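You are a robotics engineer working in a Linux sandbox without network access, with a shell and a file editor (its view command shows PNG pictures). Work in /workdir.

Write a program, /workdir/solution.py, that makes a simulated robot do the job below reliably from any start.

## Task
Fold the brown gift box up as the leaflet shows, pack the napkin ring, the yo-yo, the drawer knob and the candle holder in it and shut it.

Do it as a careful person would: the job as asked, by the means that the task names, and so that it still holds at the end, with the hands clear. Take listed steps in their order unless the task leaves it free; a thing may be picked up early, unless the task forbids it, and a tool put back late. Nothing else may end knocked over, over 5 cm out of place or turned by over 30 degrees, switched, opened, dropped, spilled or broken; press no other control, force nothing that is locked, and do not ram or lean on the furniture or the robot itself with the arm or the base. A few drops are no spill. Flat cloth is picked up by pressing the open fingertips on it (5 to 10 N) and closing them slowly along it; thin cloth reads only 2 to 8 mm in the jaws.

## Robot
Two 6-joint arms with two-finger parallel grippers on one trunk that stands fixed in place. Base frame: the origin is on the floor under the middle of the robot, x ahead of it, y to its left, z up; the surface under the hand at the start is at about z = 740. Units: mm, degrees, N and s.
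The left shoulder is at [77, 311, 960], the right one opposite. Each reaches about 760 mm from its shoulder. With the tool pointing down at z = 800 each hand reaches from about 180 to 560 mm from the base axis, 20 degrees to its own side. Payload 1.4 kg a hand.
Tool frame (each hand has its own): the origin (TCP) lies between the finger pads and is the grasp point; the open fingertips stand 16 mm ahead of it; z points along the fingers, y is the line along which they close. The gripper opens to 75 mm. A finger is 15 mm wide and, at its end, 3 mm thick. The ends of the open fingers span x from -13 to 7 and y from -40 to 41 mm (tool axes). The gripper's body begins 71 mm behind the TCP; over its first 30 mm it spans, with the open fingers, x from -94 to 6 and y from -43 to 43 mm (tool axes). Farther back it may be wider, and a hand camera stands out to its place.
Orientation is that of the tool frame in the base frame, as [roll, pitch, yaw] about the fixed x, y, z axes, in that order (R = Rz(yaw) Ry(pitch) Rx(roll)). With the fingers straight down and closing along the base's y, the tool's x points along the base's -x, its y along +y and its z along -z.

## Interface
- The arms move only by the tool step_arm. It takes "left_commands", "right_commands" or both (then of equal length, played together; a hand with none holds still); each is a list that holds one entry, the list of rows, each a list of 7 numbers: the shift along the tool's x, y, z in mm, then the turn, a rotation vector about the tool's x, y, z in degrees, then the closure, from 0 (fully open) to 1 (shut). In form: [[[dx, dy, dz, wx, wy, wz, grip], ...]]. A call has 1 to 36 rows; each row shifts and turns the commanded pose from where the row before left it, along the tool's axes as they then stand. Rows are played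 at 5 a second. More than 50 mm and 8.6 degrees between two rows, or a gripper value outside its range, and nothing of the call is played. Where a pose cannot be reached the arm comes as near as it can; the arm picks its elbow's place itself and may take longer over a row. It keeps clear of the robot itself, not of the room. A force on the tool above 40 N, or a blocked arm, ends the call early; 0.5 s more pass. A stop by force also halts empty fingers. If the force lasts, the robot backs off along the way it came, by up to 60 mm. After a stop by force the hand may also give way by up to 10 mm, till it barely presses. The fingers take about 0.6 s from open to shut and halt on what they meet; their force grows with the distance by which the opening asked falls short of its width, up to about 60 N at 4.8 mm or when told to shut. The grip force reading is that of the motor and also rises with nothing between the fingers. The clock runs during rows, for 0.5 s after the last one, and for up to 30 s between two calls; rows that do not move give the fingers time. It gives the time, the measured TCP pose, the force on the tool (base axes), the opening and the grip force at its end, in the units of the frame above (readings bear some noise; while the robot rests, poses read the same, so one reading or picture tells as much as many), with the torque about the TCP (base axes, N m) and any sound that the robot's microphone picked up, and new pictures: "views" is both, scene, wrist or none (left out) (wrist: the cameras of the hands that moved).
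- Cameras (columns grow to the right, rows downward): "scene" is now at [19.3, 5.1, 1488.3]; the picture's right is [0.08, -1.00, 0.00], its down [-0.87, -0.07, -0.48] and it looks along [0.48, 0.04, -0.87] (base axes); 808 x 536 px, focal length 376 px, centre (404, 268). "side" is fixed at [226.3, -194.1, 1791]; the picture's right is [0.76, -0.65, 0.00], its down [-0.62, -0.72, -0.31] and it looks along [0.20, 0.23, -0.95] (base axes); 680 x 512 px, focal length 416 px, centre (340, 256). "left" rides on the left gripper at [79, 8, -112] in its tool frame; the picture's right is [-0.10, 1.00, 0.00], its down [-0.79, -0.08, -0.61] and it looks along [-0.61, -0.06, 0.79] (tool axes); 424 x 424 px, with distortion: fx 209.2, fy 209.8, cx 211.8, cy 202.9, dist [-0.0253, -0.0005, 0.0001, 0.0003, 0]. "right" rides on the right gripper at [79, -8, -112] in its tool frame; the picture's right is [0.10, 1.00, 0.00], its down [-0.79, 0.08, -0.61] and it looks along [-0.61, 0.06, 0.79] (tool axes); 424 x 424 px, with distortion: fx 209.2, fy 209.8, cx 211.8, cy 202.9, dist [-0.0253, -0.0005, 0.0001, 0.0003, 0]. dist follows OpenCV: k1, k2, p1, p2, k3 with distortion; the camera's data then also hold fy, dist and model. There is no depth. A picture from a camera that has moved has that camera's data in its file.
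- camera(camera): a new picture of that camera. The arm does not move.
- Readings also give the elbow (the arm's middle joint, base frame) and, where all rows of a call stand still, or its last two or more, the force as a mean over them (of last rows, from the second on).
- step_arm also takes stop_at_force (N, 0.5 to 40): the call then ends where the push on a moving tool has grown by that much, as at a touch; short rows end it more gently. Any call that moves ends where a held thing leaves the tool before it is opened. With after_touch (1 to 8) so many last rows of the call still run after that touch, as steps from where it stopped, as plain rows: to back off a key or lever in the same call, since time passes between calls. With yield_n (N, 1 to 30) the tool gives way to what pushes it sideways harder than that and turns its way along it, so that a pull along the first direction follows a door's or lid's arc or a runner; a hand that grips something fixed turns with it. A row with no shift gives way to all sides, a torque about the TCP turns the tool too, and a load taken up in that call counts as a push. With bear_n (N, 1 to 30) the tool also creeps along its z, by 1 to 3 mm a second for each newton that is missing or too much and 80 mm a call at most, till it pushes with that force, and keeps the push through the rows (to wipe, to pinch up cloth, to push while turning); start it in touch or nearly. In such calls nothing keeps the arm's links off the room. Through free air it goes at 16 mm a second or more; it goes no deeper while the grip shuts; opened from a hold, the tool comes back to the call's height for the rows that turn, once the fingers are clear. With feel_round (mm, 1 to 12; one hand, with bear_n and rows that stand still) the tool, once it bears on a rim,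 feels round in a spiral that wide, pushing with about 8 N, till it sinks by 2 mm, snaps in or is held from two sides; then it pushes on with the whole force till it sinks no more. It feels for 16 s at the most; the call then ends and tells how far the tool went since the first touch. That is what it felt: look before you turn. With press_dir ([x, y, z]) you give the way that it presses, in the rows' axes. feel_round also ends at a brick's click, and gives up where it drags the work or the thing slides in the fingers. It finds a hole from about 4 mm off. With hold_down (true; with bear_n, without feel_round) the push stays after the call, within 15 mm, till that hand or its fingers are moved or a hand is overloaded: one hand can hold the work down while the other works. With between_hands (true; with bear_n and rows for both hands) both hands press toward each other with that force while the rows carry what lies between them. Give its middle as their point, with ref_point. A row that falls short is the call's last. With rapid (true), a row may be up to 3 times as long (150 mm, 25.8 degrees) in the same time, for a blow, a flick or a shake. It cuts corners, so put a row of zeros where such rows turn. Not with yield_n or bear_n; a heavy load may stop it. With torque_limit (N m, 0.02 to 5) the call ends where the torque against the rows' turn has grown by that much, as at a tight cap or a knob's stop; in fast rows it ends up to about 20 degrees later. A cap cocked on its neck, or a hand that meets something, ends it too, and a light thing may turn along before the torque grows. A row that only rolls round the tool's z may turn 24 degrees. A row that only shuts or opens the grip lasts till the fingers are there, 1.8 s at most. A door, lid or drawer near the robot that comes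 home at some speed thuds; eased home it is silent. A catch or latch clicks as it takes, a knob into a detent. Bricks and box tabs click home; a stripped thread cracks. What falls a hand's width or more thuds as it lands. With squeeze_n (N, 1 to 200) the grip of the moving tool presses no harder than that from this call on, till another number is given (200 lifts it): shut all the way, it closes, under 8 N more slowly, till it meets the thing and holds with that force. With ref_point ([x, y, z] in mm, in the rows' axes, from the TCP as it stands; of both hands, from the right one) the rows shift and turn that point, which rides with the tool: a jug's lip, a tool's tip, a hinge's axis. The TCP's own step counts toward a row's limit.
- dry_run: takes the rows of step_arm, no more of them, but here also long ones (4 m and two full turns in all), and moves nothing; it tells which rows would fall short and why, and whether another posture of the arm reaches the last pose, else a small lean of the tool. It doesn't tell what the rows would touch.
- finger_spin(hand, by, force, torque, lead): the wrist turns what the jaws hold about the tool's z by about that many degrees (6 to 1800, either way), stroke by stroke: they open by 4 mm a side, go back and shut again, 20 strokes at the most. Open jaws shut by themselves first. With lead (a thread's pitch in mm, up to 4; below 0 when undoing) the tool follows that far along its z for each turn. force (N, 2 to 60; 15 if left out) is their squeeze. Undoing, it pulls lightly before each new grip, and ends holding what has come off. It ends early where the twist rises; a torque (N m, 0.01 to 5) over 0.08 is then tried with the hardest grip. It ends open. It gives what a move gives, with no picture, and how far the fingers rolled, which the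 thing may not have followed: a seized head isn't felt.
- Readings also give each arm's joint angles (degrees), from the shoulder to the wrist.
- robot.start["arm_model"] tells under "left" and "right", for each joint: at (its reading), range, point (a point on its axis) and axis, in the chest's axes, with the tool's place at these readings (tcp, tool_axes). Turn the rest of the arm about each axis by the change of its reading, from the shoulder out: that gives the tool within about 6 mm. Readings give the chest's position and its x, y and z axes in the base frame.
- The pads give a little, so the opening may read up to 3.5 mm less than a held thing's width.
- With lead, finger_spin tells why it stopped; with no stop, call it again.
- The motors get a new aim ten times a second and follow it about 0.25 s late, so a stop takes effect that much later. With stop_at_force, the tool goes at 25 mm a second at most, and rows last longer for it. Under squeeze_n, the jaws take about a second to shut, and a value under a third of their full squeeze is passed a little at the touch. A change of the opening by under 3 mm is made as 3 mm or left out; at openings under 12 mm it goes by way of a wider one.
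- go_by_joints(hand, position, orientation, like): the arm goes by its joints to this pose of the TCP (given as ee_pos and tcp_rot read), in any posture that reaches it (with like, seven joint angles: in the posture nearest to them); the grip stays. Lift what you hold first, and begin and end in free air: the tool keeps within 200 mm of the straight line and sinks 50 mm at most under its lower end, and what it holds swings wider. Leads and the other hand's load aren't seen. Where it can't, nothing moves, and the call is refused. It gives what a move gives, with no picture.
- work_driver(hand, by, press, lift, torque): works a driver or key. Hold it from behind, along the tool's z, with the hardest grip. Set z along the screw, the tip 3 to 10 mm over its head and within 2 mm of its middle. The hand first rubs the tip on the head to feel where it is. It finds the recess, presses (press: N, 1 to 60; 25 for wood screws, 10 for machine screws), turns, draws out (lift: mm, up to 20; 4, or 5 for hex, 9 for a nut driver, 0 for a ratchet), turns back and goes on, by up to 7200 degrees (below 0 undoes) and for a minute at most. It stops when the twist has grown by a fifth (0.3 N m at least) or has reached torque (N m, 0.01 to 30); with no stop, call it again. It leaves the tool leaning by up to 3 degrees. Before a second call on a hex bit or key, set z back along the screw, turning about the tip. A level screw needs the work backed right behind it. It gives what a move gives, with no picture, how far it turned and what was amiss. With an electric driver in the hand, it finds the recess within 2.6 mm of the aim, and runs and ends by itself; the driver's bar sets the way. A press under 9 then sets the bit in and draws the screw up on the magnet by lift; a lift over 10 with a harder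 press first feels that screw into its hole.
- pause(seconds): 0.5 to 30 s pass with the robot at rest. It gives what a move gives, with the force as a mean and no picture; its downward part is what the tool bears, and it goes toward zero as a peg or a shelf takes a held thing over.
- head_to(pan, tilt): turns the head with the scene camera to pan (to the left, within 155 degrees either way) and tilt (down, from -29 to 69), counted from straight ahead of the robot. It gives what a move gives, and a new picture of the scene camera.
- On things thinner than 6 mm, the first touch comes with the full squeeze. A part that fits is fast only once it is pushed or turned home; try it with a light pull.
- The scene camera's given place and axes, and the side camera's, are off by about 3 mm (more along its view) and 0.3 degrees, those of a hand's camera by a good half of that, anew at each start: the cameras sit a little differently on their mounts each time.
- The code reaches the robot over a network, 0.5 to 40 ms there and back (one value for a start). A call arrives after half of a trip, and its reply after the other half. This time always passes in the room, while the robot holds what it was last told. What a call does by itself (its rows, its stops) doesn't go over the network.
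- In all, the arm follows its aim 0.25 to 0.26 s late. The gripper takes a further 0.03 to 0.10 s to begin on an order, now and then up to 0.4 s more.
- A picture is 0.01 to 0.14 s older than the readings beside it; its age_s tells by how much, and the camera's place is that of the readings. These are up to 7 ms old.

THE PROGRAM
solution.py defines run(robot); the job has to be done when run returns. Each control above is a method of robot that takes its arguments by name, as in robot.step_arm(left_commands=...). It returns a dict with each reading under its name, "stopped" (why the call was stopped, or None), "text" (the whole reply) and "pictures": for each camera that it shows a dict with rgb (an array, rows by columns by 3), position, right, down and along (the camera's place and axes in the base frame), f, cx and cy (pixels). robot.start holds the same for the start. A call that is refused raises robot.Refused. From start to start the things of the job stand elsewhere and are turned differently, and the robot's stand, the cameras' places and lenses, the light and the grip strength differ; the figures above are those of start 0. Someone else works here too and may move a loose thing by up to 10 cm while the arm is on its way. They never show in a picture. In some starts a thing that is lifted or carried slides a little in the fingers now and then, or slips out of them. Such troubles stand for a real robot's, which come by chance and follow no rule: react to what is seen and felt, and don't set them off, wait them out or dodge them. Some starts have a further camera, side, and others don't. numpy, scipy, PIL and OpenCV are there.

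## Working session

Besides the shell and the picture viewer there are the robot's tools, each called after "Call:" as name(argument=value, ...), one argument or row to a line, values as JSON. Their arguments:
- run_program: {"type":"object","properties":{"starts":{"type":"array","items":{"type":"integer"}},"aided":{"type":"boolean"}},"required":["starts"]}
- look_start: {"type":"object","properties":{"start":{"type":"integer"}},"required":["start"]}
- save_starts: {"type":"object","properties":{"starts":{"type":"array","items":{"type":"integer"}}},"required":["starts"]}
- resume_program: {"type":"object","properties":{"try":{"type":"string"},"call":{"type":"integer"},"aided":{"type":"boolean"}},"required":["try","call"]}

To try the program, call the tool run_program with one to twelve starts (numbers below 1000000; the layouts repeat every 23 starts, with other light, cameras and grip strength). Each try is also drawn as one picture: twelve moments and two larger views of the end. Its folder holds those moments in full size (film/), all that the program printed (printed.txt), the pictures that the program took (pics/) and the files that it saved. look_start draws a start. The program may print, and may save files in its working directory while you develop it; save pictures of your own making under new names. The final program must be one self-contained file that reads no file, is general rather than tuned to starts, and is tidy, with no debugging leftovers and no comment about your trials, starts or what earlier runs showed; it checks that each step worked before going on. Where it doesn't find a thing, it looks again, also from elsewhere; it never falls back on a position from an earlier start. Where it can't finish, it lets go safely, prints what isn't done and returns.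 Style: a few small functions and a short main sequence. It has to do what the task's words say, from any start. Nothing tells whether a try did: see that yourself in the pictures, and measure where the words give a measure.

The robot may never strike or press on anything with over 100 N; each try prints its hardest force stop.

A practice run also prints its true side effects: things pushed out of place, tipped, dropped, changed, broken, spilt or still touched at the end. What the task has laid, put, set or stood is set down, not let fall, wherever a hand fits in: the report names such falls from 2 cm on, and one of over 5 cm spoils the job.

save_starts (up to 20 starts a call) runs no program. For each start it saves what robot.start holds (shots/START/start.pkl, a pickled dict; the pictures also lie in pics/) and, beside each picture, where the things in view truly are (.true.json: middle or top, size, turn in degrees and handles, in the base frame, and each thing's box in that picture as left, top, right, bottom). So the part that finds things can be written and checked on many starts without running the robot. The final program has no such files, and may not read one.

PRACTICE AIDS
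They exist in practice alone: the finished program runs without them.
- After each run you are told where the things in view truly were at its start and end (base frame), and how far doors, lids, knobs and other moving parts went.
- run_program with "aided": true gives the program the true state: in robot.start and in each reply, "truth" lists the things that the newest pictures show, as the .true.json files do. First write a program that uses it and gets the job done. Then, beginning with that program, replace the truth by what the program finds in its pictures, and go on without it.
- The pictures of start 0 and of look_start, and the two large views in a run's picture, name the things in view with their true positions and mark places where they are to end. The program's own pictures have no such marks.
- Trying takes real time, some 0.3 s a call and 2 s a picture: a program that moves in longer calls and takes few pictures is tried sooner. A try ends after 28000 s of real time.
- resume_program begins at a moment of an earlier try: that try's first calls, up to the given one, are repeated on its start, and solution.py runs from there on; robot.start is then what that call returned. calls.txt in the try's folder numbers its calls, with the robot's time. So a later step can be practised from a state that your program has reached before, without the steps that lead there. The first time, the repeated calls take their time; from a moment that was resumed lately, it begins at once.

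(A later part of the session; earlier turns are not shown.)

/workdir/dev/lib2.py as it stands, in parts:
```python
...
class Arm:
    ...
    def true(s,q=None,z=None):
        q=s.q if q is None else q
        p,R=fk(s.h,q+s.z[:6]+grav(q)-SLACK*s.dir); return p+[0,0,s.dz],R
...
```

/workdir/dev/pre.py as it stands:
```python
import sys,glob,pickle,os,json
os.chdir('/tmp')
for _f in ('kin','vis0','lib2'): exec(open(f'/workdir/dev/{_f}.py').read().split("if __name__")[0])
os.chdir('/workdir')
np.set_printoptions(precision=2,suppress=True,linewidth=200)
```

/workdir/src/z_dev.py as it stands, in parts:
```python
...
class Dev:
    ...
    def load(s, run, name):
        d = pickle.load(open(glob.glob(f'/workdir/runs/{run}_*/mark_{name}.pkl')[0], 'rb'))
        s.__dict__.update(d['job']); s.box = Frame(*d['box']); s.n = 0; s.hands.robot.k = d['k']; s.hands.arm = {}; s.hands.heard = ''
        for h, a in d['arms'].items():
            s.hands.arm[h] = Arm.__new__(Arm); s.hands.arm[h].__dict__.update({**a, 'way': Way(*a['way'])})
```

```bash
cd /workdir; cat dev/lib2.py; cat dev/vis0.py
```

```text
import pickle,glob,time
LOG=open('log.txt','w')
def log(*a): print(*a,file=LOG,flush=True)
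def aim(xaz,lean=0,tilt=0):
    """tool down with its x toward azimuth xaz, body leaning toward azimuth lean by tilt"""
    return rot('z',lean)@rot('y',tilt)@rot('z',xaz-lean-180)@DOWN
TIP=np.array([0,0,16.])
LAG=[.33,1.05,.85,.55,.7,.5]
KP=np.array([80,80,80,17,15,15.])
def grav(q):
    g=np.array([np.sin(np.radians(q[1])),np.cos(np.radians(q[1]+q[2]-103.8)),np.cos(np.radians(q[1]+q[2]-90+q[3]))])
    return np.array([0,.5*(g[0]+.7*g[1]+.2*g[2]),.3*(g[1]+.3*g[2]),.7*g[2],0,0])
def jac(h,q,loc=np.zeros(3)):
    p,R=fk(h,q);J=[]
    for d in np.eye(6)*.01:
        p1,R1=fk(h,q+d)
        J.append(np.r_[(p1+R1@loc-p-R@loc)/1000,Ro.from_matrix(R1@R.T).as_rotvec()]/np.radians(.01))
    return np.array(J).T
def rv(R): return Ro.from_matrix(R).as_rotvec(degrees=True)
def rm(v): return Ro.from_rotvec(v,degrees=True).as_matrix()
def cs(a): return np.array([np.cos(np.radians(a)),np.sin(np.radians(a))])
class Counter:
    def __init__(s,robot,n=0): s.robot=robot; s.k=n
    def __getattr__(s,a):
        f=getattr(s.robot,a)
        def call(**kw):
            r=f(**kw); s.k+=1; return r
        return call
class W:
    def __init__(s,at,R,grip=None,loc=TIP,push=(0,0,0)):
        s.at=np.array(at,float);s.R=R;s.grip=grip;s.loc=np.array(loc,float);s.push=np.array(push,float)
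class Arm:
    def __init__(s,h,last):
        s.h=h; s.z=np.zeros(12); s.lag=np.array(LAG); s.grip=0.; s.views=[]; s.dz=0.; s.loc=TIP
        s.sense(last); s.resync()
    def sense(s,last):
        s.p=np.array(last[s.h+'_ee_pos']); s.R=Ro.from_euler('xyz',last[s.h+'_tcp_rot'],degrees=True).as_matrix()
        s.q=ik(s.h,s.p,s.R)[0]; s.F=np.array(last[s.h+'_wrist_force']); s.T=np.array(last[s.h+'_ft_torque']); s.width=last[s.h+'_gripper_width']
    def resync(s):
        s.cmd=(s.p,s.R); s.dir=np.zeros(6); s.des=s.true(); s.qd=s.q; s.bias=np.zeros(6); s.push=np.zeros(3); s.ff=np.zeros(6)
    def true(s,q=None,z=None):
        q=s.q if q is None else q
        p,R=fk(s.h,q+s.z[:6]+grav(q)-SLACK*s.dir); return p+[0,0,s.dz],R
    def joints(s,p,R):
        q,m=ik(s.h,p-[0,0,s.dz],R)
        if m<1: raise RuntimeError(f'UNREACHABLE {s.h} {p} {q} {m}')
        return q-s.z[:6]-grav(q)
    def rows(s,p,R,grip,loc,push):
        q=s.joints(p,R); d=q-s.qd
        s.dir=np.clip(s.dir+d/.15,-1,1)
        s.ff=np.degrees(jac(s.h,q,loc)[:3].T@push/KP) if push.any() else np.zeros(6)
        qc=q+s.bias+s.ff+(s.lag+SLACK)*s.dir
        qc=np.clip(qc,[-147,-87,15,-87.5,2.5,-117.5],[172,117,174,87.5,177.5,117.5])
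        p1,R1=fk(s.h,qc); p0,R0=s.cmd; v=rv(R0.T@R1)
        n=max(1,int(np.ceil(max(np.linalg.norm(p1-p0)/49,np.linalg.norm(v)/8.4)))); out=[]
        for k in range(n):
            out.append([*map(float,R0.T@(p1-p0)/n),*map(float,v/n),float(grip)]); R0=R0@rm(v/n)
        s.cmd=(p1,R1); s.qd=q; s.des=(p,R); s.grip=grip; s.push=push; s.loc=loc
        return out
    def learn(s,q0,cap):
        gap=ik(s.h,*s.cmd)[0]-s.q-s.ff; d=s.q-q0
        b=np.where(abs(d)>.15,gap-s.lag*np.sign(d),np.clip(s.bias,gap-s.lag,gap+s.lag))
        J=jac(s.h,s.q,TIP); f=np.linalg.lstsq(J[:3].T/KP[:,None],np.radians(b),rcond=None)[0]
        s.load=f; n=np.linalg.norm(f)
        return b*min(1,cap/max(n,1e-6))
class Rig:
    def __init__(s,robot):
        s.r=Counter(robot); s.last=robot.start; s.n=0; s.T={}; s.recs=[]
        if 'left_ee_pos' in s.last: s.arm={h:Arm(h,s.last) for h in SIDE}
        s.note(robot.start)
    def mark(s,name):
        log('MARK',name,'call',s.r.k)
        pickle.dump({k:v for k,v in s.__dict__.items() if k not in('r','last','arm','recs')}|{'arms':{h:a.__dict__ for h,a in s.arm.items()},'k':s.r.k,'last':{k:v for k,v in s.last.items() if k!='pictures'}},open(f'mark_{name}.pkl','wb'))
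    def load(s,run,name):
        d=pickle.load(open(glob.glob(f'/workdir/runs/{run}_*/mark_{name}.pkl')[0],'rb')); s.r.k=d.pop('k'); A=d.pop('arms'); s.__dict__.update(d); s.n=0
        s.arm={h:Arm(h,s.last) for h in SIDE}
        for h in SIDE: s.arm[h].__dict__.update(A[h]); s.arm[h].lag=np.array(LAG)
    def note(s,r):
        t=r.get('truth') or []
        t=t['things'] if isinstance(t,dict) else t
        s.seen={x['name'].replace('brown gift box ','').replace('brown gift ',''):x for x in t}
        s.T.update(s.seen)
        if 'box' in s.seen and not getattr(s,'frozen',0):
            b=s.seen['box']; s.B=rot('z',b['yaw']); s.O=np.array([*b['centre'][:2],740.])
    def ang(s,n): return s.T[n]['now']
    def state(s):
        ab=lambda n:''.join(w[0] for w in n.split()).upper() if n!='lid' else 'LID'
        b=s.seen.get('box')
        log(' BOX',*((b['centre'],b['yaw'],b['tilt']) if b else '?'),' '.join(f"{ab(n)}={t['now']:.0f}" for n,t in sorted(s.seen.items()) if 'now' in t and abs(t['now'])>1.5))
    def tip(s,h,loc=TIP):
        p,R=s.arm[h].true(); return s.B.T@(p+R@loc-s.O)
    def samples(s,a,ways,v,w):
        p,R=a.des; push=a.push; grip=a.grip; out=[]
        for x in ways:
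            R1=s.B@x.R; t0=p+R@x.loc; t1=s.O+s.B@x.at; turn=rv(R.T@R1); f1=s.B@x.push
            grip=grip if x.grip is None else x.grip
            n=max(1,int(np.ceil(max(np.linalg.norm(t1-t0)/v,np.linalg.norm(turn)/w,np.linalg.norm(f1-push)/3)-1e-3)))
            for u in np.arange(1,n+1)/n:
                Ru=R@rm(turn*u); out.append((t0+(t1-t0)*u-Ru@x.loc,Ru,grip,x.loc,push+(f1-push)*u))
            p,R,push=t1-R1@x.loc,R1,f1
        return out
    def go(s,left=None,right=None,v=35,w=6,chunk=24,adapt=False,again=0,cap=15,quiet=True,cam=None,hold=2,**kw):
        ways={h:(x if isinstance(x,list) else [x]) for h,x in (('left',left),('right',right)) if x}
        S={h:s.samples(s.arm[h],x,v,w) for h,x in ways.items()}
        n=max(map(len,S.values())); cuts=[(i,min(i+chunk,n)) for i in range(0,n,chunk)]+[(n-1,n)]*again
        if not adapt:
            for h in S: s.arm[h].bias=np.zeros(6)
        for c,(i,j) in enumerate(cuts):
            rr={h:[] for h in S}
            for k in range(i,j):
                new={h:s.arm[h].rows(*x[max(0,int(np.ceil((k+1)*len(x)/n))-1)]) for h,x in S.items()}
                m=max(map(len,new.values()))
                for h in S: rr[h]+=new[h]+[[0]*6+[new[h][-1][6]]]*(m-len(new[h]))
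            for h in S: rr[h]+=[[0]*6+[rr[h][-1][6]]]*(hold if j==n or adapt else 0)
            q0={h:s.arm[h].q for h in S}
            for k in range(0,len(rr[h]),36):
                s.last=s.r.step_arm(**{h+'_commands':[x[k:k+36]] for h,x in rr.items()},**kw)
                extra=[l for l in s.last['text'].split('\n') if not l.startswith(('left_','right_','chest','head','clock','stops so far')) and 'joints allow' not in l]
                if extra: log('   TEXT',extra)
                if 'out of reach' in s.last['text']: s.last['stopped']='reach'
                if s.last['stopped']: break
            for a in s.arm.values(): a.sense(s.last)
            for h in S:
                a=s.arm[h]; b=a.learn(q0[h],cap)
                s.recs.append((h,q0[h],ik(h,*a.cmd)[0],a.q,a.F,a.T,a.dir.copy(),a.qd))
                if (adapt is True or adapt==h) or (again and not a.push.any() and j==n): 
                    a.bias=b; a.qd=a.q-SLACK*a.dir
            if not quiet or c==len(cuts)-1 or s.last['stopped']:
                log(f"{s.last['clock']:.0f}",*[f"| {h[0]} {s.tip(h,x[-1][3]).round(0)} e{(s.tip(h,x[-1][3])-s.B.T@(s.arm[h].des[0]+s.arm[h].des[1]@x[-1][3]-s.O)).round(0)} F{(s.B.T@s.arm[h].F).round(0)} w{s.arm[h].width:.0f}" for h,x in S.items()])
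            if cam: s.snap(*cam)
            if s.last['stopped']:
                log('STOP')
                for h in S: s.arm[h].resync()
                break
        pickle.dump(s.recs,open('recs2.pkl','wb'))
        return s.last
    def snap(s,*cams):
        seen={}
        for c in cams:
            r={**s.last,**s.r.camera(camera=c)}
            pickle.dump(r,open(f'snap{s.n:03d}_{c}.pkl','wb')); s.note(r); seen.update(s.seen)
        s.seen=seen
        LOG.write(f'   #{s.n}'); s.state(); s.n+=1
        return r
    def calib(s,h):
        a=s.arm[h]; c=s.r.camera(camera=h)['pictures'][h]
        F,V=feat(c['rgb']); FV=(F,cv2.dilate((V<70).astype('u1'),np.ones((5,5))))
        q=ik(h,*tool_of(h,c))[0]; q=q+grav(q)-SLACK*a.dir; cam=lambda q,y:cam_at(h,c,*fk(h,q+y)); best=None
        for y in [a.z[:6]]+([np.array([0,1,-2,3,0,0.]),np.array([0,-1,2,-2,0,0.])] if not a.views else []):
            for rng in (30,20,12,8,5,3,3):
                P,t,n=edges(cam(q,y),FV,s.B,s.O,rng)
                y=least_squares(lambda y:np.r_[((project(cam(q,y),P)-t)*n).sum(1),y/3],y,loss='cauchy',f_scale=max(.5,rng/5),max_nfev=10).x
            sc=(abs(((project(cam(q,y),P)-t)*n).sum(1))<.7).sum()
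            if best is None or sc>best[0]: best=(sc,y,P,t,n)
        a.views.append((q,*best[2:]))
        r=least_squares(lambda y:np.concatenate([((project(cam(q,y),P)-t)*n).sum(1) for q,P,t,n in a.views]+[y/2]),best[1],loss='soft_l1',f_scale=2)
        a.z[:6]=r.x; a.des=a.true()
        log('calib',h,best[0],len(best[2]),best[1],r.x,np.median(abs(r.fun)).round(2))
SLACK=np.array([.25,.1,0,.25,.2,.35])
MOUNT={'left':(np.array([79.2,7.7,-112.1]),Ro.from_euler('xyz',[-37.78,0,95.58],degrees=True).as_matrix()),'right':(np.array([79.2,-7.7,-112.2]),Ro.from_euler('xyz',[-37.78,0,84.42],degrees=True).as_matrix())}
def tool_of(h,c):
    m,M=MOUNT[h]; R=Ro.from_matrix(np.c_[c['right'],c['down'],c['along']]@M.T).as_matrix(); return c['position']-R@m,R
def cam_at(h,c,p,R):
    m,M=MOUNT[h]; C=R@M
    return {**c,'position':p+R@m,'right':C[:,0],'down':C[:,1],'along':C[:,2]}
P0,N0=samples(OUT)
def edges(c,FV,B,O,rng):
    F,dark=FV
    N=np.c_[N0,np.zeros(len(N0))]@B.T; P=np.c_[P0,np.zeros(len(P0))]@B.T+O
    P[:,2]+=np.where(((c['position']-P)*N).sum(1)>0,0,3)
    uv=project(c,P); tg=project(c,P+np.cross(N,[0,0,1]))-uv
    n=np.c_[-tg[:,1],tg[:,0]]; n/=np.linalg.norm(n,axis=1)[:,None]; n*=np.sign(((project(c,P+N)-uv)*n).sum(1))[:,None]
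    s=np.arange(-rng-1,rng+1.01,.25); q=(uv[:,None]+s[None,:,None]*n[:,None]).astype('f4')-0.5
    pr=cv2.remap(F,q[...,0],q[...,1],cv2.INTER_LINEAR); dk=cv2.remap(dark,q[...,0],q[...,1],cv2.INTER_NEAREST,borderValue=1)
    g=pr[:,:-8]-pr[:,8:]; g[dk[:,4:-4]>0]=0; k=g.argmax(1); ok=(g.max(1)>0.08)&((P-c['position'])@c['along']>30)
    return P[ok],(uv+s[4:-4][k][:,None]*n)[ok],n[ok]
def calibrate(g):
    g.snap('scene')
    for w in (W([90,-80,140],aim(-100,-30,15),0),W([100,-70,90],aim(-70,0,25),1),W([70,-90,70],aim(-110,-60,5),1)):
        both(g,[w,w]); g.calib('left'); g.calib('right')
def mirror(w):
    M=np.diag([-1.,1,1]); N=np.diag([1.,-1,1])
    return W(M@w.at,M@w.R@N,w.grip,N@w.loc,M@w.push)
def both(g,ways,**kw):
    ways=ways if isinstance(ways,list) else [ways]
    return g.go([mirror(w) for w in ways],ways,**kw)
def under(a,tilt,L=45,d=11):
    """(out, up) of the shut tip from the hinge, folding a flap of length L to angle a"""
    face=90-tilt+13
    if a<face: return L*cs(a)+1.5*cs(a-90)-d*cs(face)+2.5*cs(face-90)
    return (L-d)*cs(a)+4*cs(a-90)

def level(g,h,z):
    a=g.arm[h]; loc=a.loc; d=z-g.tip(h,loc)[2]; a.dz+=d; a.des=(a.des[0]+[0,0,d],a.des[1]); log('dz',h,round(a.dz,1))
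import cv2,numpy as np
def project(c,P):
    d=np.asarray(P,float)-c['position']
    z=d@c['along']; x=(d@c['right'])/z; y=(d@c['down'])/z
    if 'dist' in c:
        k1,k2,p1,p2,k3=c['dist']; r2=x*x+y*y; k=1+r2*(k1+r2*(k2+r2*k3))
        x,y=x*k+2*p1*x*y+p2*(r2+2*x*x),y*k+p1*(r2+2*y*y)+2*p2*x*y
    return np.stack([c['cx']+c['f']*x,c['cy']+c.get('fy',c['f'])*y],-1)
from scipy.spatial.transform import Rotation as Ro
from scipy.optimize import least_squares
HALF=[(0,256.7),(70.5,256.7),(82,220),(87,220),(87,212.7),(124,198.7),(124,153.5),(121,146.7),(113,131.7),(100,117.7),(95,113.7),(95,111.7),(125,111.7),(135,93),(135,58.2),(136.5,58.2),(136.5,-58.2),(135,-58.2),(135,-96.5),(125.5,-116.3),(95,-116.3),(95,-106.5),(88.3,-106.5),(88.3,-113.5),(85.7,-155.3),(67,-155.3),(66,-158.6),(35,-158.6),(34,-155.3),(0,-155.3)]
OUT=np.array(HALF+[(-x,y) for x,y in HALF[::-1][1:-1]],float)
def samples(poly,step=4):
    P=[];N=[]
    for a,b in zip(poly,np.roll(poly,-1,0)):
        L=np.linalg.norm(b-a)
        if L<9: continue
        t=(b-a)/L
        for s in np.linspace(2.5,L-2.5,max(2,int(L/step))): P.append(a+s*t);N.append([-t[1],t[0]])
    return np.array(P),np.array(N)
def moved(c,x,piv):
    R=Ro.from_rotvec(x[3:],degrees=True).as_matrix()
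    return {**c,'position':piv+R@(c['position']-piv)+x[:3],**{k:R@c[k] for k in('right','down','along')}}
def feat(rgb):
    f=cv2.GaussianBlur(rgb.astype('f4'),(0,0),0.7)+4
    return np.log(f[...,1]/f[...,2])+0.25*np.log(f[...,1]),f.max(2)
def fitcam(c,B,T,piv,x0=None):
    F,V=feat(c['rgb']); dark=cv2.dilate((V<85).astype('u1'),np.ones((5,5)))
    P,N=samples(OUT)
    P=np.c_[P,np.full(len(P),1.5)]@B.T+T; N=np.c_[N,np.zeros(len(N))]@B.T
    x=np.zeros(6) if x0 is None else x0
    for rng in (25,18,10,6,3,3):
        cc=moved(c,x,piv); uv=project(cc,P); tg=project(cc,P+np.cross(N,[0,0,1]))-uv
        n=np.c_[-tg[:,1],tg[:,0]]; n/=np.linalg.norm(n,axis=1)[:,None]; n*=np.sign(((project(cc,P+N)-uv)*n).sum(1))[:,None]
        s=np.arange(-rng-1,rng+1.01,.25); q=(uv[:,None]+s[None,:,None]*n[:,None]).astype('f4')-0.5
        pr=cv2.remap(F,q[...,0],q[...,1],cv2.INTER_LINEAR); dk=cv2.remap(dark,q[...,0],q[...,1],cv2.INTER_NEAREST,borderValue=1)
        g=pr[:,:-8]-pr[:,8:]; g[dk[:,4:-4]>0]=0; k=g.argmax(1); ok=(g.max(1)>0.06)&((P-cc['position'])@cc['along']>30)
        tgt=uv+s[4:-4][k][:,None]*n
        fn=lambda x:np.r_[((project(moved(c,x,piv),P[ok])-tgt[ok])*n[ok]).sum(1),x[:3]/30,x[3:]/15]
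        r=least_squares(fn,x,loss='cauchy',f_scale=max(.5,rng/6)); x=r.x
    fitcam.data=(P[ok],tgt[ok],n[ok]); return x,ok.sum(),np.median(abs(r.fun))
```

```bash
cd /workdir; cat dev/prim.py; cat mk.sh lg.sh; cat dev/show.py; cat dev/top.py
```

```text
def hold(g,h,at,R,f=16,top=35):
    g.go(**{h:W([*at,top],R,1)})
    g.go(**{h:[W([*at,-3],R,1),W([*at,0],R,1,push=(0,0,-f))]},v=10)
    level(g,h,3)
def rise(g,h,z=80):
    a=g.arm[h]; t=g.tip(h,a.loc); R=g.B.T@a.des[1]
    g.go(**{h:[W(t,R,None,a.loc),W([*t[:2],z],R,None,a.loc)]},v=15)
class Flap:
    def __init__(s,name,at,az,L,xaz): s.name=name; s.at=np.array([*at,0.]); s.az=az; s.L=L; s.xaz=xaz; s.u=np.array([*cs(az),0])
    def v(s,o,z): return s.u*o+[0,0,z]
    def p(s,o,z): return s.at+s.v(o,z)
    def R(s,t): return aim(s.xaz,s.az,t)
    def outer(s,w): return np.array([0,np.sign(s.R(0)[:,1]@s.u)*w/2,16])
def catch(g,h,f,tilt=12,N=6,top=55,w=30,show=0):
    A=f.R(tilt); F=f.outer(w); G=1-w/75; L=f.L
    g.go(**{h:W(f.p(L+10,20),A,G,F)},again=1)
    g.go(**{h:[W(f.p(L+10,-6),A,G,F),W(f.p(L+10,-4),A,G,F,push=(0,0,-4))]},v=6)
    level(g,h,0)
    g.go(**{h:[W(f.p(L-2,0),A,G,F,push=(0,0,-4)),W(f.p(L-1,0),A,G,F,push=f.v(-N,-3))]},v=4)
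    P=lambda a:W(f.p(*((L-1)*cs(a))),A,G,F,push=f.v(*(-N*cs(a)+min(a/20,2)*cs(a+90))))
    if show:
        g.snap(h)
        for a in range(10,top+1,10): g.go(**{h:[P(a-5),P(a)]},v=3); g.snap(h)
    else: g.go(**{h:[P(a) for a in range(0,top+1,5)]},v=3); g.snap(h)
    g.go(**{h:[W(f.p(*((L+3)*cs(top))),A,G,F),W(f.p(L+22,25),A,G,F)]},v=8); g.snap(h)
def sweep(g,h,f,top,N=4.5):
    A=f.R(40)
    P=lambda a,n=0:W(f.p(*(under(a,40,f.L)+[0,1.5])),A,1,push=f.v(*(n*cs(a+90))))
    g.go(**{h:[W(f.p(f.L+24,15),A,1),W(f.p(f.L+12,1),A,1),W(f.p(f.L-6,1),A,1)]},v=10)
    g.go(**{h:[P(a,min(N,(a-20)/80*N)) for a in range(20,top+1,5)]},v=5,w=4); g.snap(h)
    g.go(**{h:[P(a,max(0,(a-top+50)/50*N)) for a in range(top,top-85,-10)]+[W(f.p(f.L,50),A,1)]},v=8); g.snap(h)
RS=Flap('right side',(91.5,0),0,45,-90); LS=Flap('left side',(-91.5,0),180,45,-90)
def away(g,h,d=120,z=120):
    a=g.arm[h]; t=g.tip(h,a.loc); R=g.B.T@a.des[1]
    g.go(**{h:[W(t,R,None,a.loc),W([*t[:2],70],R,None,a.loc),W(t*[1,1,0]+g.B.T@[0,SIDE[h]*d,z],R,None,a.loc)]},v=25)
def farlift(g,h,f,span,N=6,w=30,top=45,kink=45,show=0):
    A=f.R(12); F=f.outer(w); G=1-w/75; L=f.L
    g.go(**{h:W(f.p(L+12,20),A,G,F)},again=1)
    g.go(**{h:[W(f.p(L+12,-6),A,G,F),W(f.p(L+12,-5),A,G,F,push=(0,0,-4))]},v=6)
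    level(g,h,0)
    g.go(**{h:[W(f.p(L-2,0),A,G,F,push=(0,0,-4)),W(f.p(L-2,0),A,G,F,push=f.v(-N,-3))]},v=4)
    P=lambda a,b=0,t=12,n=N:W(f.p(*(span*cs(a)-[span,0]+(L-1)*cs(a+b))),f.R(t),G,F,push=f.v(*(-n*cs(a))))
    if show:
        g.snap(h)
        for a in (6,20,40,top): g.go(**{h:[P(x) for x in np.linspace(a/2,a,4)]},v=8); g.snap(h)
    else: g.go(**{h:[P(a) for a in range(0,top+1,5)]},v=8); g.snap(h)
    g.go(**{h:[P(a,0,12,N) for a in range(top,9,-5)]+[P(8,0,12,2),W(f.p(L+25,25),f.R(12),G,F)]},v=12); g.snap(h)
def reframe(g,*cams):
    g.frozen=0; g.snap(*cams); g.frozen=1
def drag(g,h,to,R,N=12):
    hold(g,h,[0,0],R,N)
    d=g.B.T@(np.r_[to,740]-g.O); u=d/np.linalg.norm(d)
    g.go(**{h:[W([0,0,3],R,1,push=.85*N*u-[0,0,N]),W(d+[0,0,3],R,1,push=.85*N*u-[0,0,N]),W(d+[0,0,3],R,1,push=(0,0,-N/2))]},v=10)
    rise(g,h,50); reframe(g,h)
def pinch(g,h,at,R,up=None,w=40):
    up=-R[:,2] if up is None else up
    g.go(**{h:[W(at+55*up,R,1-w/75)]}); g.go(**{h:[W(at,R,1-w/75)]},v=12)
    g.go(**{h:W(at,R,1)},hold=4); log('width',g.arm[h].width,g.last[h+'_finger_force'])
def lever(g,h,at,R,piv,ax,top,keep=1):
    P=lambda a:W(piv+rot(ax,a)@(at-piv),rot(ax,a*keep)@R,1)
    g.go(**{h:[P(a) for a in np.linspace(0,top,8)]},v=12); g.snap(h)
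    return P
def unpinch(g,h,w=30):
    a=g.arm[h]; t=g.tip(h); R=g.B.T@a.des[1]; t=g.B.T@(a.des[0]+a.des[1]@TIP-g.O)
    g.go(**{h:[W(t,R,1-w/75)]*3+[W(t-50*R[:,2],R,1-w/75)]},v=15)
def ear(g,h,e,top=150,lean=12,z=28,r=34,show=0):
    s=1 if h=='right' else -1
    R=aim(-90,-90+s*25,22) if e>0 else aim(-90,90-s*90,8)
    def P(t,out=0):
        d=np.array([-np.sin(np.radians(t)),e*np.cos(np.radians(t))]); n=np.array([np.cos(np.radians(t)),e*np.sin(np.radians(t))])
        p=np.array([91.5+44*np.sin(np.radians(lean)),e*58.2])+r*d+(1.5+out+(11.5 if e>0 else 19)*abs(n[1])+6*abs(n[0]))*n+[-3,0]
        return W([s*p[0],p[1],z],R,1)
    up=lambda w:W(w.at+[0,0,40],R,1)
    g.go(**{h:[up(P(0,12)),P(0,12)]},v=25)
    if show:
        for t in (45,90,120,top): g.go(**{h:[P(x) for x in np.linspace(t-40,t,5)]},v=6); g.snap(h)
    else: g.go(**{h:[P(t) for t in range(0,top+1,10)]},v=6); g.snap(h)
    g.go(**{h:[P(t) for t in range(top,59,-15)]+[up(P(60))]},v=12); g.snap(h)
#!/bin/bash
# usage: mk.sh files...
cd /workdir; (sed '/^if __name__/,$d' dev/kin.py; cat "$@") > solution.py; python3 -m py_compile solution.py
#!/bin/bash
cat $(ls -d /workdir/runs/* | tail -${2:-1} | head -1)/log.txt | tail -n +${1:-1} | sed -E 's/ [A-Z]+=-?0\.[0-4]\b//g; s/ +/ /g; s/\[ /[/g; s/\.0\b//g; s/\. / /g; s/\.\]/]/g'
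import sys,glob,pickle,cv2,numpy as np
sys.path.insert(0,'/workdir/dev')
from mont import mont
# show.py run cols width spec...   spec: 3r / 3l / 3s / 3d [:x0,y0,x1,y1]
run=sorted(glob.glob('/workdir/runs/*'))[int(sys.argv[1])] if sys.argv[1].startswith('-') else glob.glob(f'/workdir/runs/{sys.argv[1]}_*')[0]
ims=[]
for s in sys.argv[4:]:
    s,*crop=s.split(':'); c={'r':'right','l':'left','s':'scene','d':'side'}[s[-1]]
    im=pickle.load(open(f'{run}/snap{int(s[:-1]):03d}_{c}.pkl','rb'))['pictures'][c]['rgb'][...,::-1].copy()
    b=list(map(int,crop[0].split(','))) if crop else {'s':(250,100,560,400),'d':(190,110,510,420)}.get(s[-1],(0,0,424,300))
    im=im[b[1]:b[3],b[0]:b[2]]; w=int(sys.argv[3])
    im=cv2.resize(im,(w,im.shape[0]*w//im.shape[1]),interpolation=cv2.INTER_CUBIC)
    im=((im/255.)**.8*255).astype('u1')
    cv2.putText(im,s,(5,20),0,.7,(0,0,255),2); ims.append(im)
mont(ims,int(sys.argv[2]),'/workdir/v/m.png')
exec(open('/workdir/dev/pre.py').read())
sys.path.insert(0,'/workdir/dev')
from mont import mont
ims=[]
S=4.5
for s in range(23):
    d=pickle.load(open(f'shots/{s}/start.pkl','rb')); c=d['pictures']['scene']
    c={k:(np.array(v) if k in('position','right','down','along') else v) for k,v in c.items()}
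    xs=np.arange(950,100,-S); ys=np.arange(750,-750,-S)
    X,Y=np.meshgrid(xs,ys,indexing='ij'); uv=project(c,np.dstack([X,Y,0*X+740])).astype('f4')-.5
    im=cv2.remap(c['rgb'],uv[...,0],uv[...,1],1)[...,::-1].copy()
    im=((im/255.)**.7*255).astype('u1')
    for y in(-400,0,400): cv2.line(im,(int((750-y)/S),0),(int((750-y)/S),999),(0,255,255),1)
    for x in(250,600): cv2.line(im,(0,int((950-x)/S)),(999,int((950-x)/S)),(0,255,255),1)
    cv2.putText(im,str(s),(5,20),0,.7,(0,0,255),2); ims.append(im)
mont(ims,4,'v/m.png')
```

View /workdir/start0/pics/000_scene.png

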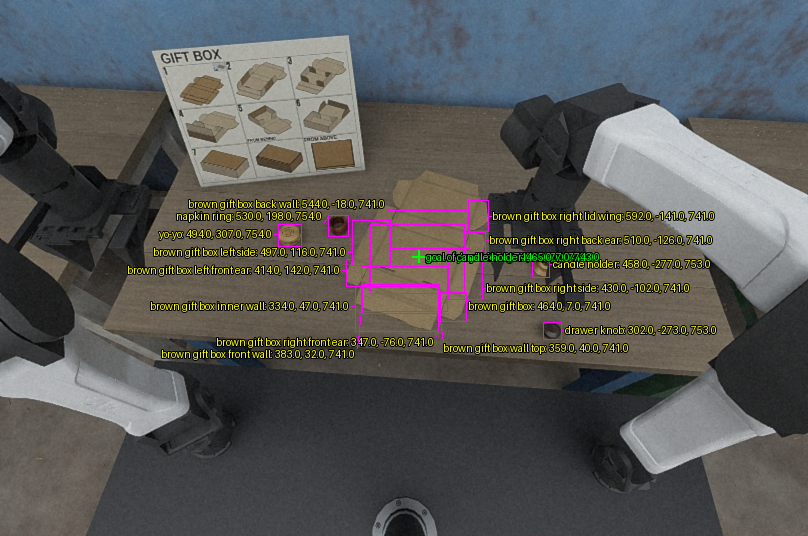

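```bash
cd /workdir; cat stats.py; python3 stats.py | cut -c1-220; ls shots/0/pics; python3 -c "
import json
d=json.load(open('shots/0/pics/000_scene.true.json'))
t=d['things'] if isinstance(d,dict) else d
for x in t: print(json.dumps(x)[:420])
"; nproc; free -g
```

```text
import json,pickle,glob,numpy as np
allp={}
for s in range(23):
    T={}
    for f in glob.glob(f'shots/{s}/pics/*.true.json'):
        for t in json.load(open(f))['things']: T.setdefault(t['name'],t)
    d=pickle.load(open(f'shots/{s}/start.pkl','rb'))
    b=T['brown gift box']
    a=np.radians(b['yaw']); R=np.array([[np.cos(a),np.sin(a)],[-np.sin(a),np.cos(a)]])
    loc=lambda p:(R@(np.array(p[:2])-b['centre'][:2])).round(0)
    print(s,b['centre'],b['size'],b['yaw'],'|',' '.join(f"{n[:4]}{T[n]['centre'][:2]}{T[n]['size']}".replace('.0','').replace(' ','') for n in ['napkin ring','yo-yo','drawer knob','candle holder'] if n in T), [n for n in T if 'gift box' not in n and n not in ['napkin ring','yo-yo','drawer knob','candle holder']], d['pictures']['scene']['f'], d['pictures']['scene']['position'],d['chest position'])
    for n,t in T.items():
        if 'pivot' in t: allp.setdefault(n,[]).append((loc(t['centre']),loc(t['pivot']),R@np.array(t['axis'][:2]),loc(t['handles'][0]) if 'handles' in t else [0,0],t['shut_open']))
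for n,v in allp.items():
    print(n,len(v),[np.mean([x[i] for x in v],0).round(1) for i in range(5)],np.std([x[0] for x in v],0).round(1))
0 [464.0, 7.0, 741.0] [183.0, 123.0, 3.0] -107.0 | napk[530,198][44,44,28] yo-y[494,307][51,51,28] draw[302,-273][35,35,27] cand[458,-277][52,52,26] [] 375.8 [  19.3    5.1 1488.3] [0.0, 0.1, 960.0]
1 [315.0, -69.0, 741.0] [183.0, 123.0, 3.0] -80.0 | napk[374,238][44,44,28] yo-y[262,174][51,51,28] draw[336,-310][35,35,27] cand[253,-388][52,52,26] [] 351.3 [  11.3   -6.1 1481.5] [0.1, -0.1, 960.1]
2 [397.0, -61.0, 741.0] [183.0, 123.0, 3.0] -101.0 | napk[423,174][44,44,28] yo-y[515,100][51,51,28] draw[543,-315][35,35,27] cand[448,-270][52,52,26] [] 407.2 [  14.5   -8.1 1484.3] [0.1, 0.1, 959.9]
3 [391.0, -45.0, 741.0] [183.0, 123.0, 3.0] -92.0 | napk[543,216][44,44,28] yo-y[321,174][51,51,28] draw[587,-268][35,35,27] cand[376,-261][52,52,26] [] 332.6 [  19.6   -7.2 1489. ] [0.1, -0.0, 960.1]
4 [392.0, -94.0, 741.0] [183.0, 123.0, 3.0] -83.0 | napk[282,159][44,44,28] yo-y[441,161][51,51,28] draw[285,-317][35,35,27] cand[534,-308][52,52,26] [] 409.7 [  16.6   -2.8 1485.7] [0.0, -0.0, 960.0]
5 [337.0, 38.0, 741.0] [183.0, 123.0, 3.0] -73.0 | napk[250,224][44,44,28] yo-y[374,356][51,51,28] draw[444,-117][35,35,27] cand[281,-197][52,52,26] [] 413.1 [  12.4   10.1 1482.8] [-0.0, -0.1, 960.1]
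6 [452.0, -10.0, 741.0] [183.0, 123.0, 3.0] -70.0 | napk[436,200][44,44,28] yo-y[306,176][51,51,28] draw[434,-240][35,35,27] cand[449,-374][52,52,26] [] 324.3 [  17.5  -11.1 1487.4] [0.1, 0.1, 960.1]
7 [462.0, -139.0, 741.0] [183.0, 123.0, 3.0] -79.0 | napk[344,166][44,44,28] yo-y[488,110][51,51,28] draw[591,-323][35,35,27] cand[499,-349][52,52,26] [] 309.9 [  16.8  -19.5 1488.6] [-0.0, 0.0, 960.2]
8 [331.0, 11.0, 741.0] [183.0, 123.0, 3.0] -94.0 | napk[407,230][44,44,28] yo-y[282,300][51,51,28] draw[238,-162][35,35,27] cand[342,-235][52,52,26] [] 352.1 [  11.6   -1.7 1481.5] [0.1, -0.0, 960.0]
9 [408.0, -135.0, 741.0] [183.0, 123.0, 3.0] -64.0 | napk[454,169][44,44,28] yo-y[358,172][51,51,28] draw[327,-356][35,35,27] cand[425,-428][52,52,26] [] 402.9 [  13.3  -21.7 1486.1] [0.0, 0.0, 960.1]
10 [418.0, 91.0, 741.0] [183.0, 123.0, 3.0] -111.0 | napk[473,356][44,44,28] yo-y[306,279][51,51,28] draw[349,-119][35,35,27] cand[442,-123][52,52,26] [] 330.6 [   5.1   33.  1484.1] [-0.1, 0.1, 960.0]
11 [311.0, -63.0, 741.0] [183.0, 123.0, 3.0] -62.0 | napk[501,224][44,44,28] yo-y[214,181][51,51,28] draw[299,-266][35,35,27] cand[237,-376][52,52,26] [] 352.4 [  12.7  -16.9 1484.3] [-0.1, 0.1, 959.9]
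12 [280.0, 52.0, 741.0] [183.0, 123.0, 3.0] -119.0 | napk[295,262][44,44,28] yo-y[206,269][51,51,28] draw[192,-165][35,35,27] cand[376,-268][52,52,26] [] 398.1 [  16.9    9.5 1486.7] [0.0, -0.1, 960.0]
13 [426.0, -241.0, 741.0] [183.0, 123.0, 3.0] 86.0 | napk[550,-31][44,44,28] yo-y[536,98][51,51,28] draw[673,-316][35,35,27] cand[380,-446][52,52,26] [] 302.1 [  24.4  -16.3 1495.9] [0.1, -0.1, 960.0]
14 [387.0, -31.0, 741.0] [183.0, 123.0, 3.0] -119.0 | napk[293,-229][44,44,28] yo-y[253,168][51,51,28] draw[326,-345][35,35,27] cand[450,-303][52,52,26] [] 309.8 [  13.7  -18.4 1485.6] [0.0, -0.1, 960.1]
15 [348.0, -73.0, 741.0] [183.0, 123.0, 3.0] -58.0 | napk[460,213][44,44,28] yo-y[300,140][51,51,28] draw[253,-382][35,35,27] cand[321,-287][52,52,26] [] 398.6 [  12.8  -12.3 1483.5] [0.1, -0.1, 959.9]
16 [463.0, 74.0, 741.0] [183.0, 123.0, 3.0] -118.0 | napk[412,336][44,44,28] yo-y[466,410][51,51,28] draw[401,-128][35,35,27] cand[386,-265][52,52,26] [] 368.7 [2.1000e+01 1.0000e-01 1.4899e+03] [-0.0, -0.2, 960.0]
17 [348.0, -22.0, 741.0] [183.0, 123.0, 3.0] -79.0 | napk[430,202][44,44,28] yo-y[501,291][51,51,28] draw[362,-276][35,35,27] cand[403,-370][52,52,26] [] 358.3 [  15.1   -9.1 1485. ] [-0.1, -0.1, 959.9]
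18 [424.0, -158.0, 741.0] [183.0, 123.0, 3.0] -120.0 | napk[210,73][44,44,28] yo-y[400,191][51,51,28] draw[363,-372][35,35,27] cand[297,33][52,52,26] [] 331.8 [  12.3  -10.8 1482.8] [0.1, -0.0, 960.1]
19 [347.0, -32.0, 741.0] [183.0, 123.0, 3.0] -79.0 | napk[329,215][44,44,28] yo-y[467,254][51,51,28] draw[250,-196][35,35,27] cand[285,-392][52,52,26] [] 349.7 [  13.2  -12.1 1483.8] [0.1, 0.1, 960.1]
20 [410.0, 46.0, 741.0] [183.0, 123.0, 3.0] -82.0 | napk[365,392][44,44,28] yo-y[322,256][51,51,28] draw[495,-138][35,35,27] cand[278,-195][52,52,26] [] 408.6 [  14.2    8.4 1484. ] [0.0, 0.1, 959.9]
21 [390.0, -171.0, 741.0] [183.0, 123.0, 3.0] -105.0 | napk[578,11][44,44,28] yo-y[322,119][51,51,28] draw[320,-382][35,35,27] cand[575,-422][52,52,26] [] 397.9 [  16.9  -21.2 1489.3] [-0.1, -0.1, 960.0]
22 [462.0, -42.0, 741.0] [183.0, 123.0, 3.0] -94.0 | napk[504,182][44,44,28] yo-y[315,172][51,51,28] draw[332,-376][35,35,27] cand[510,-264][52,52,26] [] 419.7 [  15.7  -15.3 1486.6] [0.2, 0.1, 960.1]
brown gift box right front ear 20 [array([114. , -86.7]), array([114.8, -58.3]), array([-1., -0.]), array([ 109.7, -109.2]), array([90.,  0.])] [0.7 0.7]
brown gift box right side 21 [array([114.,  -0.]), array([91.5,  0. ]), array([-0., -1.]), array([0., 0.]), array([90.,  0.])] [0.6 0.7]
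brown gift box wall top 20 [array([ 1.0e-01, -1.1e+02]), array([   0. , -106.6]), array([-1., -0.]), array([0., 0.]), array([90.,  0.])] [0.7 0.2]
brown gift box inner wall 19 [array([-1.000e-01, -1.354e+02]), array([  -0.2, -113.4]), array([-1., -0.]), array([  -0.2, -149.6]), array([90.,  0.])] [1.  0.5]
brown gift box front wall 22 [array([  0. , -84.5]), array([ -0. , -61.6]), array([-1.,  0.]), array([0., 0.]), array([90.,  0.])] [0.6 0.5]
brown gift box right back ear 15 [array([113.8,  83.5]), array([114.7,  58.1]), array([1., 0.]), array([109.7, 102.7]), array([90.,  0.])] [0.7 0.7]
brown gift box back wall 21 [array([ 0. , 84.3]), array([ 0.1, 61.6]), array([ 1., -0.]), array([0., 0.]), array([90.,  0.])] [0.8 0.5]
brown gift box right lid wing 6 [array([103.8, 166.2]), array([ 87.2, 163.3]), array([-0., -1.]), array([116.3, 176. ]), array([90.,  0.])] [0.7 0.7]
brown gift box left front ear 22 [array([-113.9,  -86.6]), array([-114.8,  -58. ]), array([-1.,  0.]), array([-104.8, -109. ]), array([90.,  0.])] [0.7 0.6]
brown gift box left side 22 [array([-114.1,    0. ]), array([-91.5,   0. ]), array([0., 1.]), array([0., 0.]), array([90.,  0.])] [0.5 0.7]
brown gift box left back ear 19 [array([-113.8,   83.5]), array([-114.6,   58.1]), array([ 1., -0.]), array([-104.6,  102.8]), array([90.,  0.])] [0.8 0.7]
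brown gift box left lid wing 10 [array([-103.1,  166.1]), array([-86.6, 163.3]), array([0., 1.]), array([-115.6,  176.3]), array([90.,  0.])] [1.  0.5]
brown gift box lid 3 [array([  1. , 163.3]), array([  0.3, 106.3]), array([ 1., -0.]), array([0., 0.]), array([90.,  0.])] [0.8 0.5]
brown gift box lid flap 1 [array([  1., 238.]), array([  2., 220.]), array([ 1., -0.]), array([  2., 249.]), array([90.,  0.])] [0. 0.]
000_left.json
000_left.png
000_left.true.json
000_right.json
000_right.png
000_right.true.json
000_scene.json
000_scene.png
000_scene.true.json
000_side.json
000_side.png
000_side.true.json
{"name": "brown gift box", "centre": [464.0, 7.0, 741.0], "size": [183.0, 123.0, 3.0], "yaw": -107.0, "tilt": 0, "foot_top_z": [740.0, 743.0], "box": [370, 224, 464, 293]}
{"name": "napkin ring", "centre": [530.0, 198.0, 754.0], "size": [44.0, 44.0, 28.0], "yaw": 26.0, "tilt": 0, "foot_top_z": [740.0, 768.0], "box": [328, 215, 348, 236]}
{"name": "brown gift box inside", "top": [465.0, 7.0, 743.0], "size": [156.0, 86.0], "yaw": -107.0}
{"name": "yo-yo", "centre": [494.0, 307.0, 754.0], "size": [51.0, 51.0, 28.0], "yaw": -94.0, "tilt": 0, "foot_top_z": [740.0, 768.0], "box": [278, 224, 301, 246]}
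{"name": "drawer knob", "centre": [302.0, -273.0, 753.0], "size": [35.0, 35.0, 27.0], "yaw": 10.0, "tilt": 0, "foot_top_z": [740.0, 767.0], "box": [543, 322, 561, 339]}
{"name": "candle holder", "centre": [458.0, -277.0, 753.0], "size": [52.0, 52.0, 26.0], "yaw": 16.0, "tilt": 0, "foot_top_z": [740.0, 766.0], "box": [532, 257, 549, 277]}
{"name": "brown gift box right front ear", "centre": [347.0, -76.0, 741.0], "handles": [[327.0, -66.0, 741.0]], "moves": "turns", "axis": [0.29, 0.96, 0.0], "pivot": [374.0, -85.0, 741.0], "now": -0.0, "shut_open": [90.0, 0.0], "box": [440, 292, 466, 321]}
{"name": "brown gift box right side", "centre": [430.0, -102.0, 741.0], "moves": "turns", "axis": [-0.96, 0.29, 0.0], "pivot": [437.0, -80.0, 741.0], "now": 0.0, "shut_open": [90.0, 0.0], "box": [448, 249, 482, 299]}
{"name": "brown gift box wall top", "centre": [359.0, 40.0, 741.0], "moves": "turns", "axis": [0.29, 0.96, 0.0], "pivot": [362.0, 38.0, 741.0], "now": -0.0, "shut_open": [90.0, 0.0], "box": [362, 284, 439, 313]}
{"name": "brown gift box inner wall", "centre": [334.0, 47.0, 741.0], "handles": [[321.0, 51.0, 741.0]], "moves": "turns", "axis": [0.29, 0.96, 0.0], "pivot": [355.0, 40.0, 741.0], "now": 0.0, "shut_open": [90.0, 0.0], "box": [355, 286, 438, 331]}
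{"name": "brown gift box front wall", "centre": [383.0, 32.0, 741.0], "moves": "turns", "axis": [0.29, 0.96, 0.0], "pivot": [405.0, 25.0, 741.0], "now": -0.0, "shut_open": [90.0, 0.0], "box": [361, 266, 447, 311]}
{"name": "brown gift box right back ear", "centre": [510.0, -126.0, 741.0], "handles": [[530.0, -128.0, 741.0]], "moves": "turns", "axis": [-0.29, -0.96, 0.0], "pivot": [486.0, -120.0, 741.0], "now": 0.0, "shut_open": [90.0, 0.0], "box": [465, 232, 485, 254]}
{"name": "brown gift box back wall", "centre": [544.0, -18.0, 741.0], "moves": "turns", "axis": [-0.29, -0.96, 0.0], "pivot": [523.0, -11.0, 741.0], "now": -0.0, "shut_open": [90.0, 0.0], "box": [391, 210, 469, 248]}
{"name": "brown gift box right lid wing", "centre": [592.0, -141.0, 741.0], "handles": [[598.0, -156.0, 741.0]], "moves": "turns", "axis": [-0.96, 0.29, 0.0], "pivot": [594.0, -124.0, 741.0], "now": 0.0, "shut_open": [90.0, 0.0], "box": [468, 200, 488, 231]}
{"name": "brown gift box left front ear", "centre": [414.0, 142.0, 741.0], "handles": [[390.0, 139.0, 741.0]], "moves": "turns", "axis": [0.29, 0.96, 0.0], "pivot": [442.0, 134.0, 741.0], "now": -0.0, "shut_open": [90.0, 0.0], "box": [346, 259, 369, 286]}
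{"name": "brown gift box left side", "centre": [497.0, 116.0, 741.0], "moves": "turns", "axis": [0.96, -0.29, 0.0], "pivot": [491.0, 95.0, 741.0], "now": 0.0, "shut_open": [90.0, 0.0], "box": [352, 220, 390, 265]}
2
               total        used        free      shared  buff/cache   available
Mem:               3           0           3           0           0           3
Swap:              0           0           0
```

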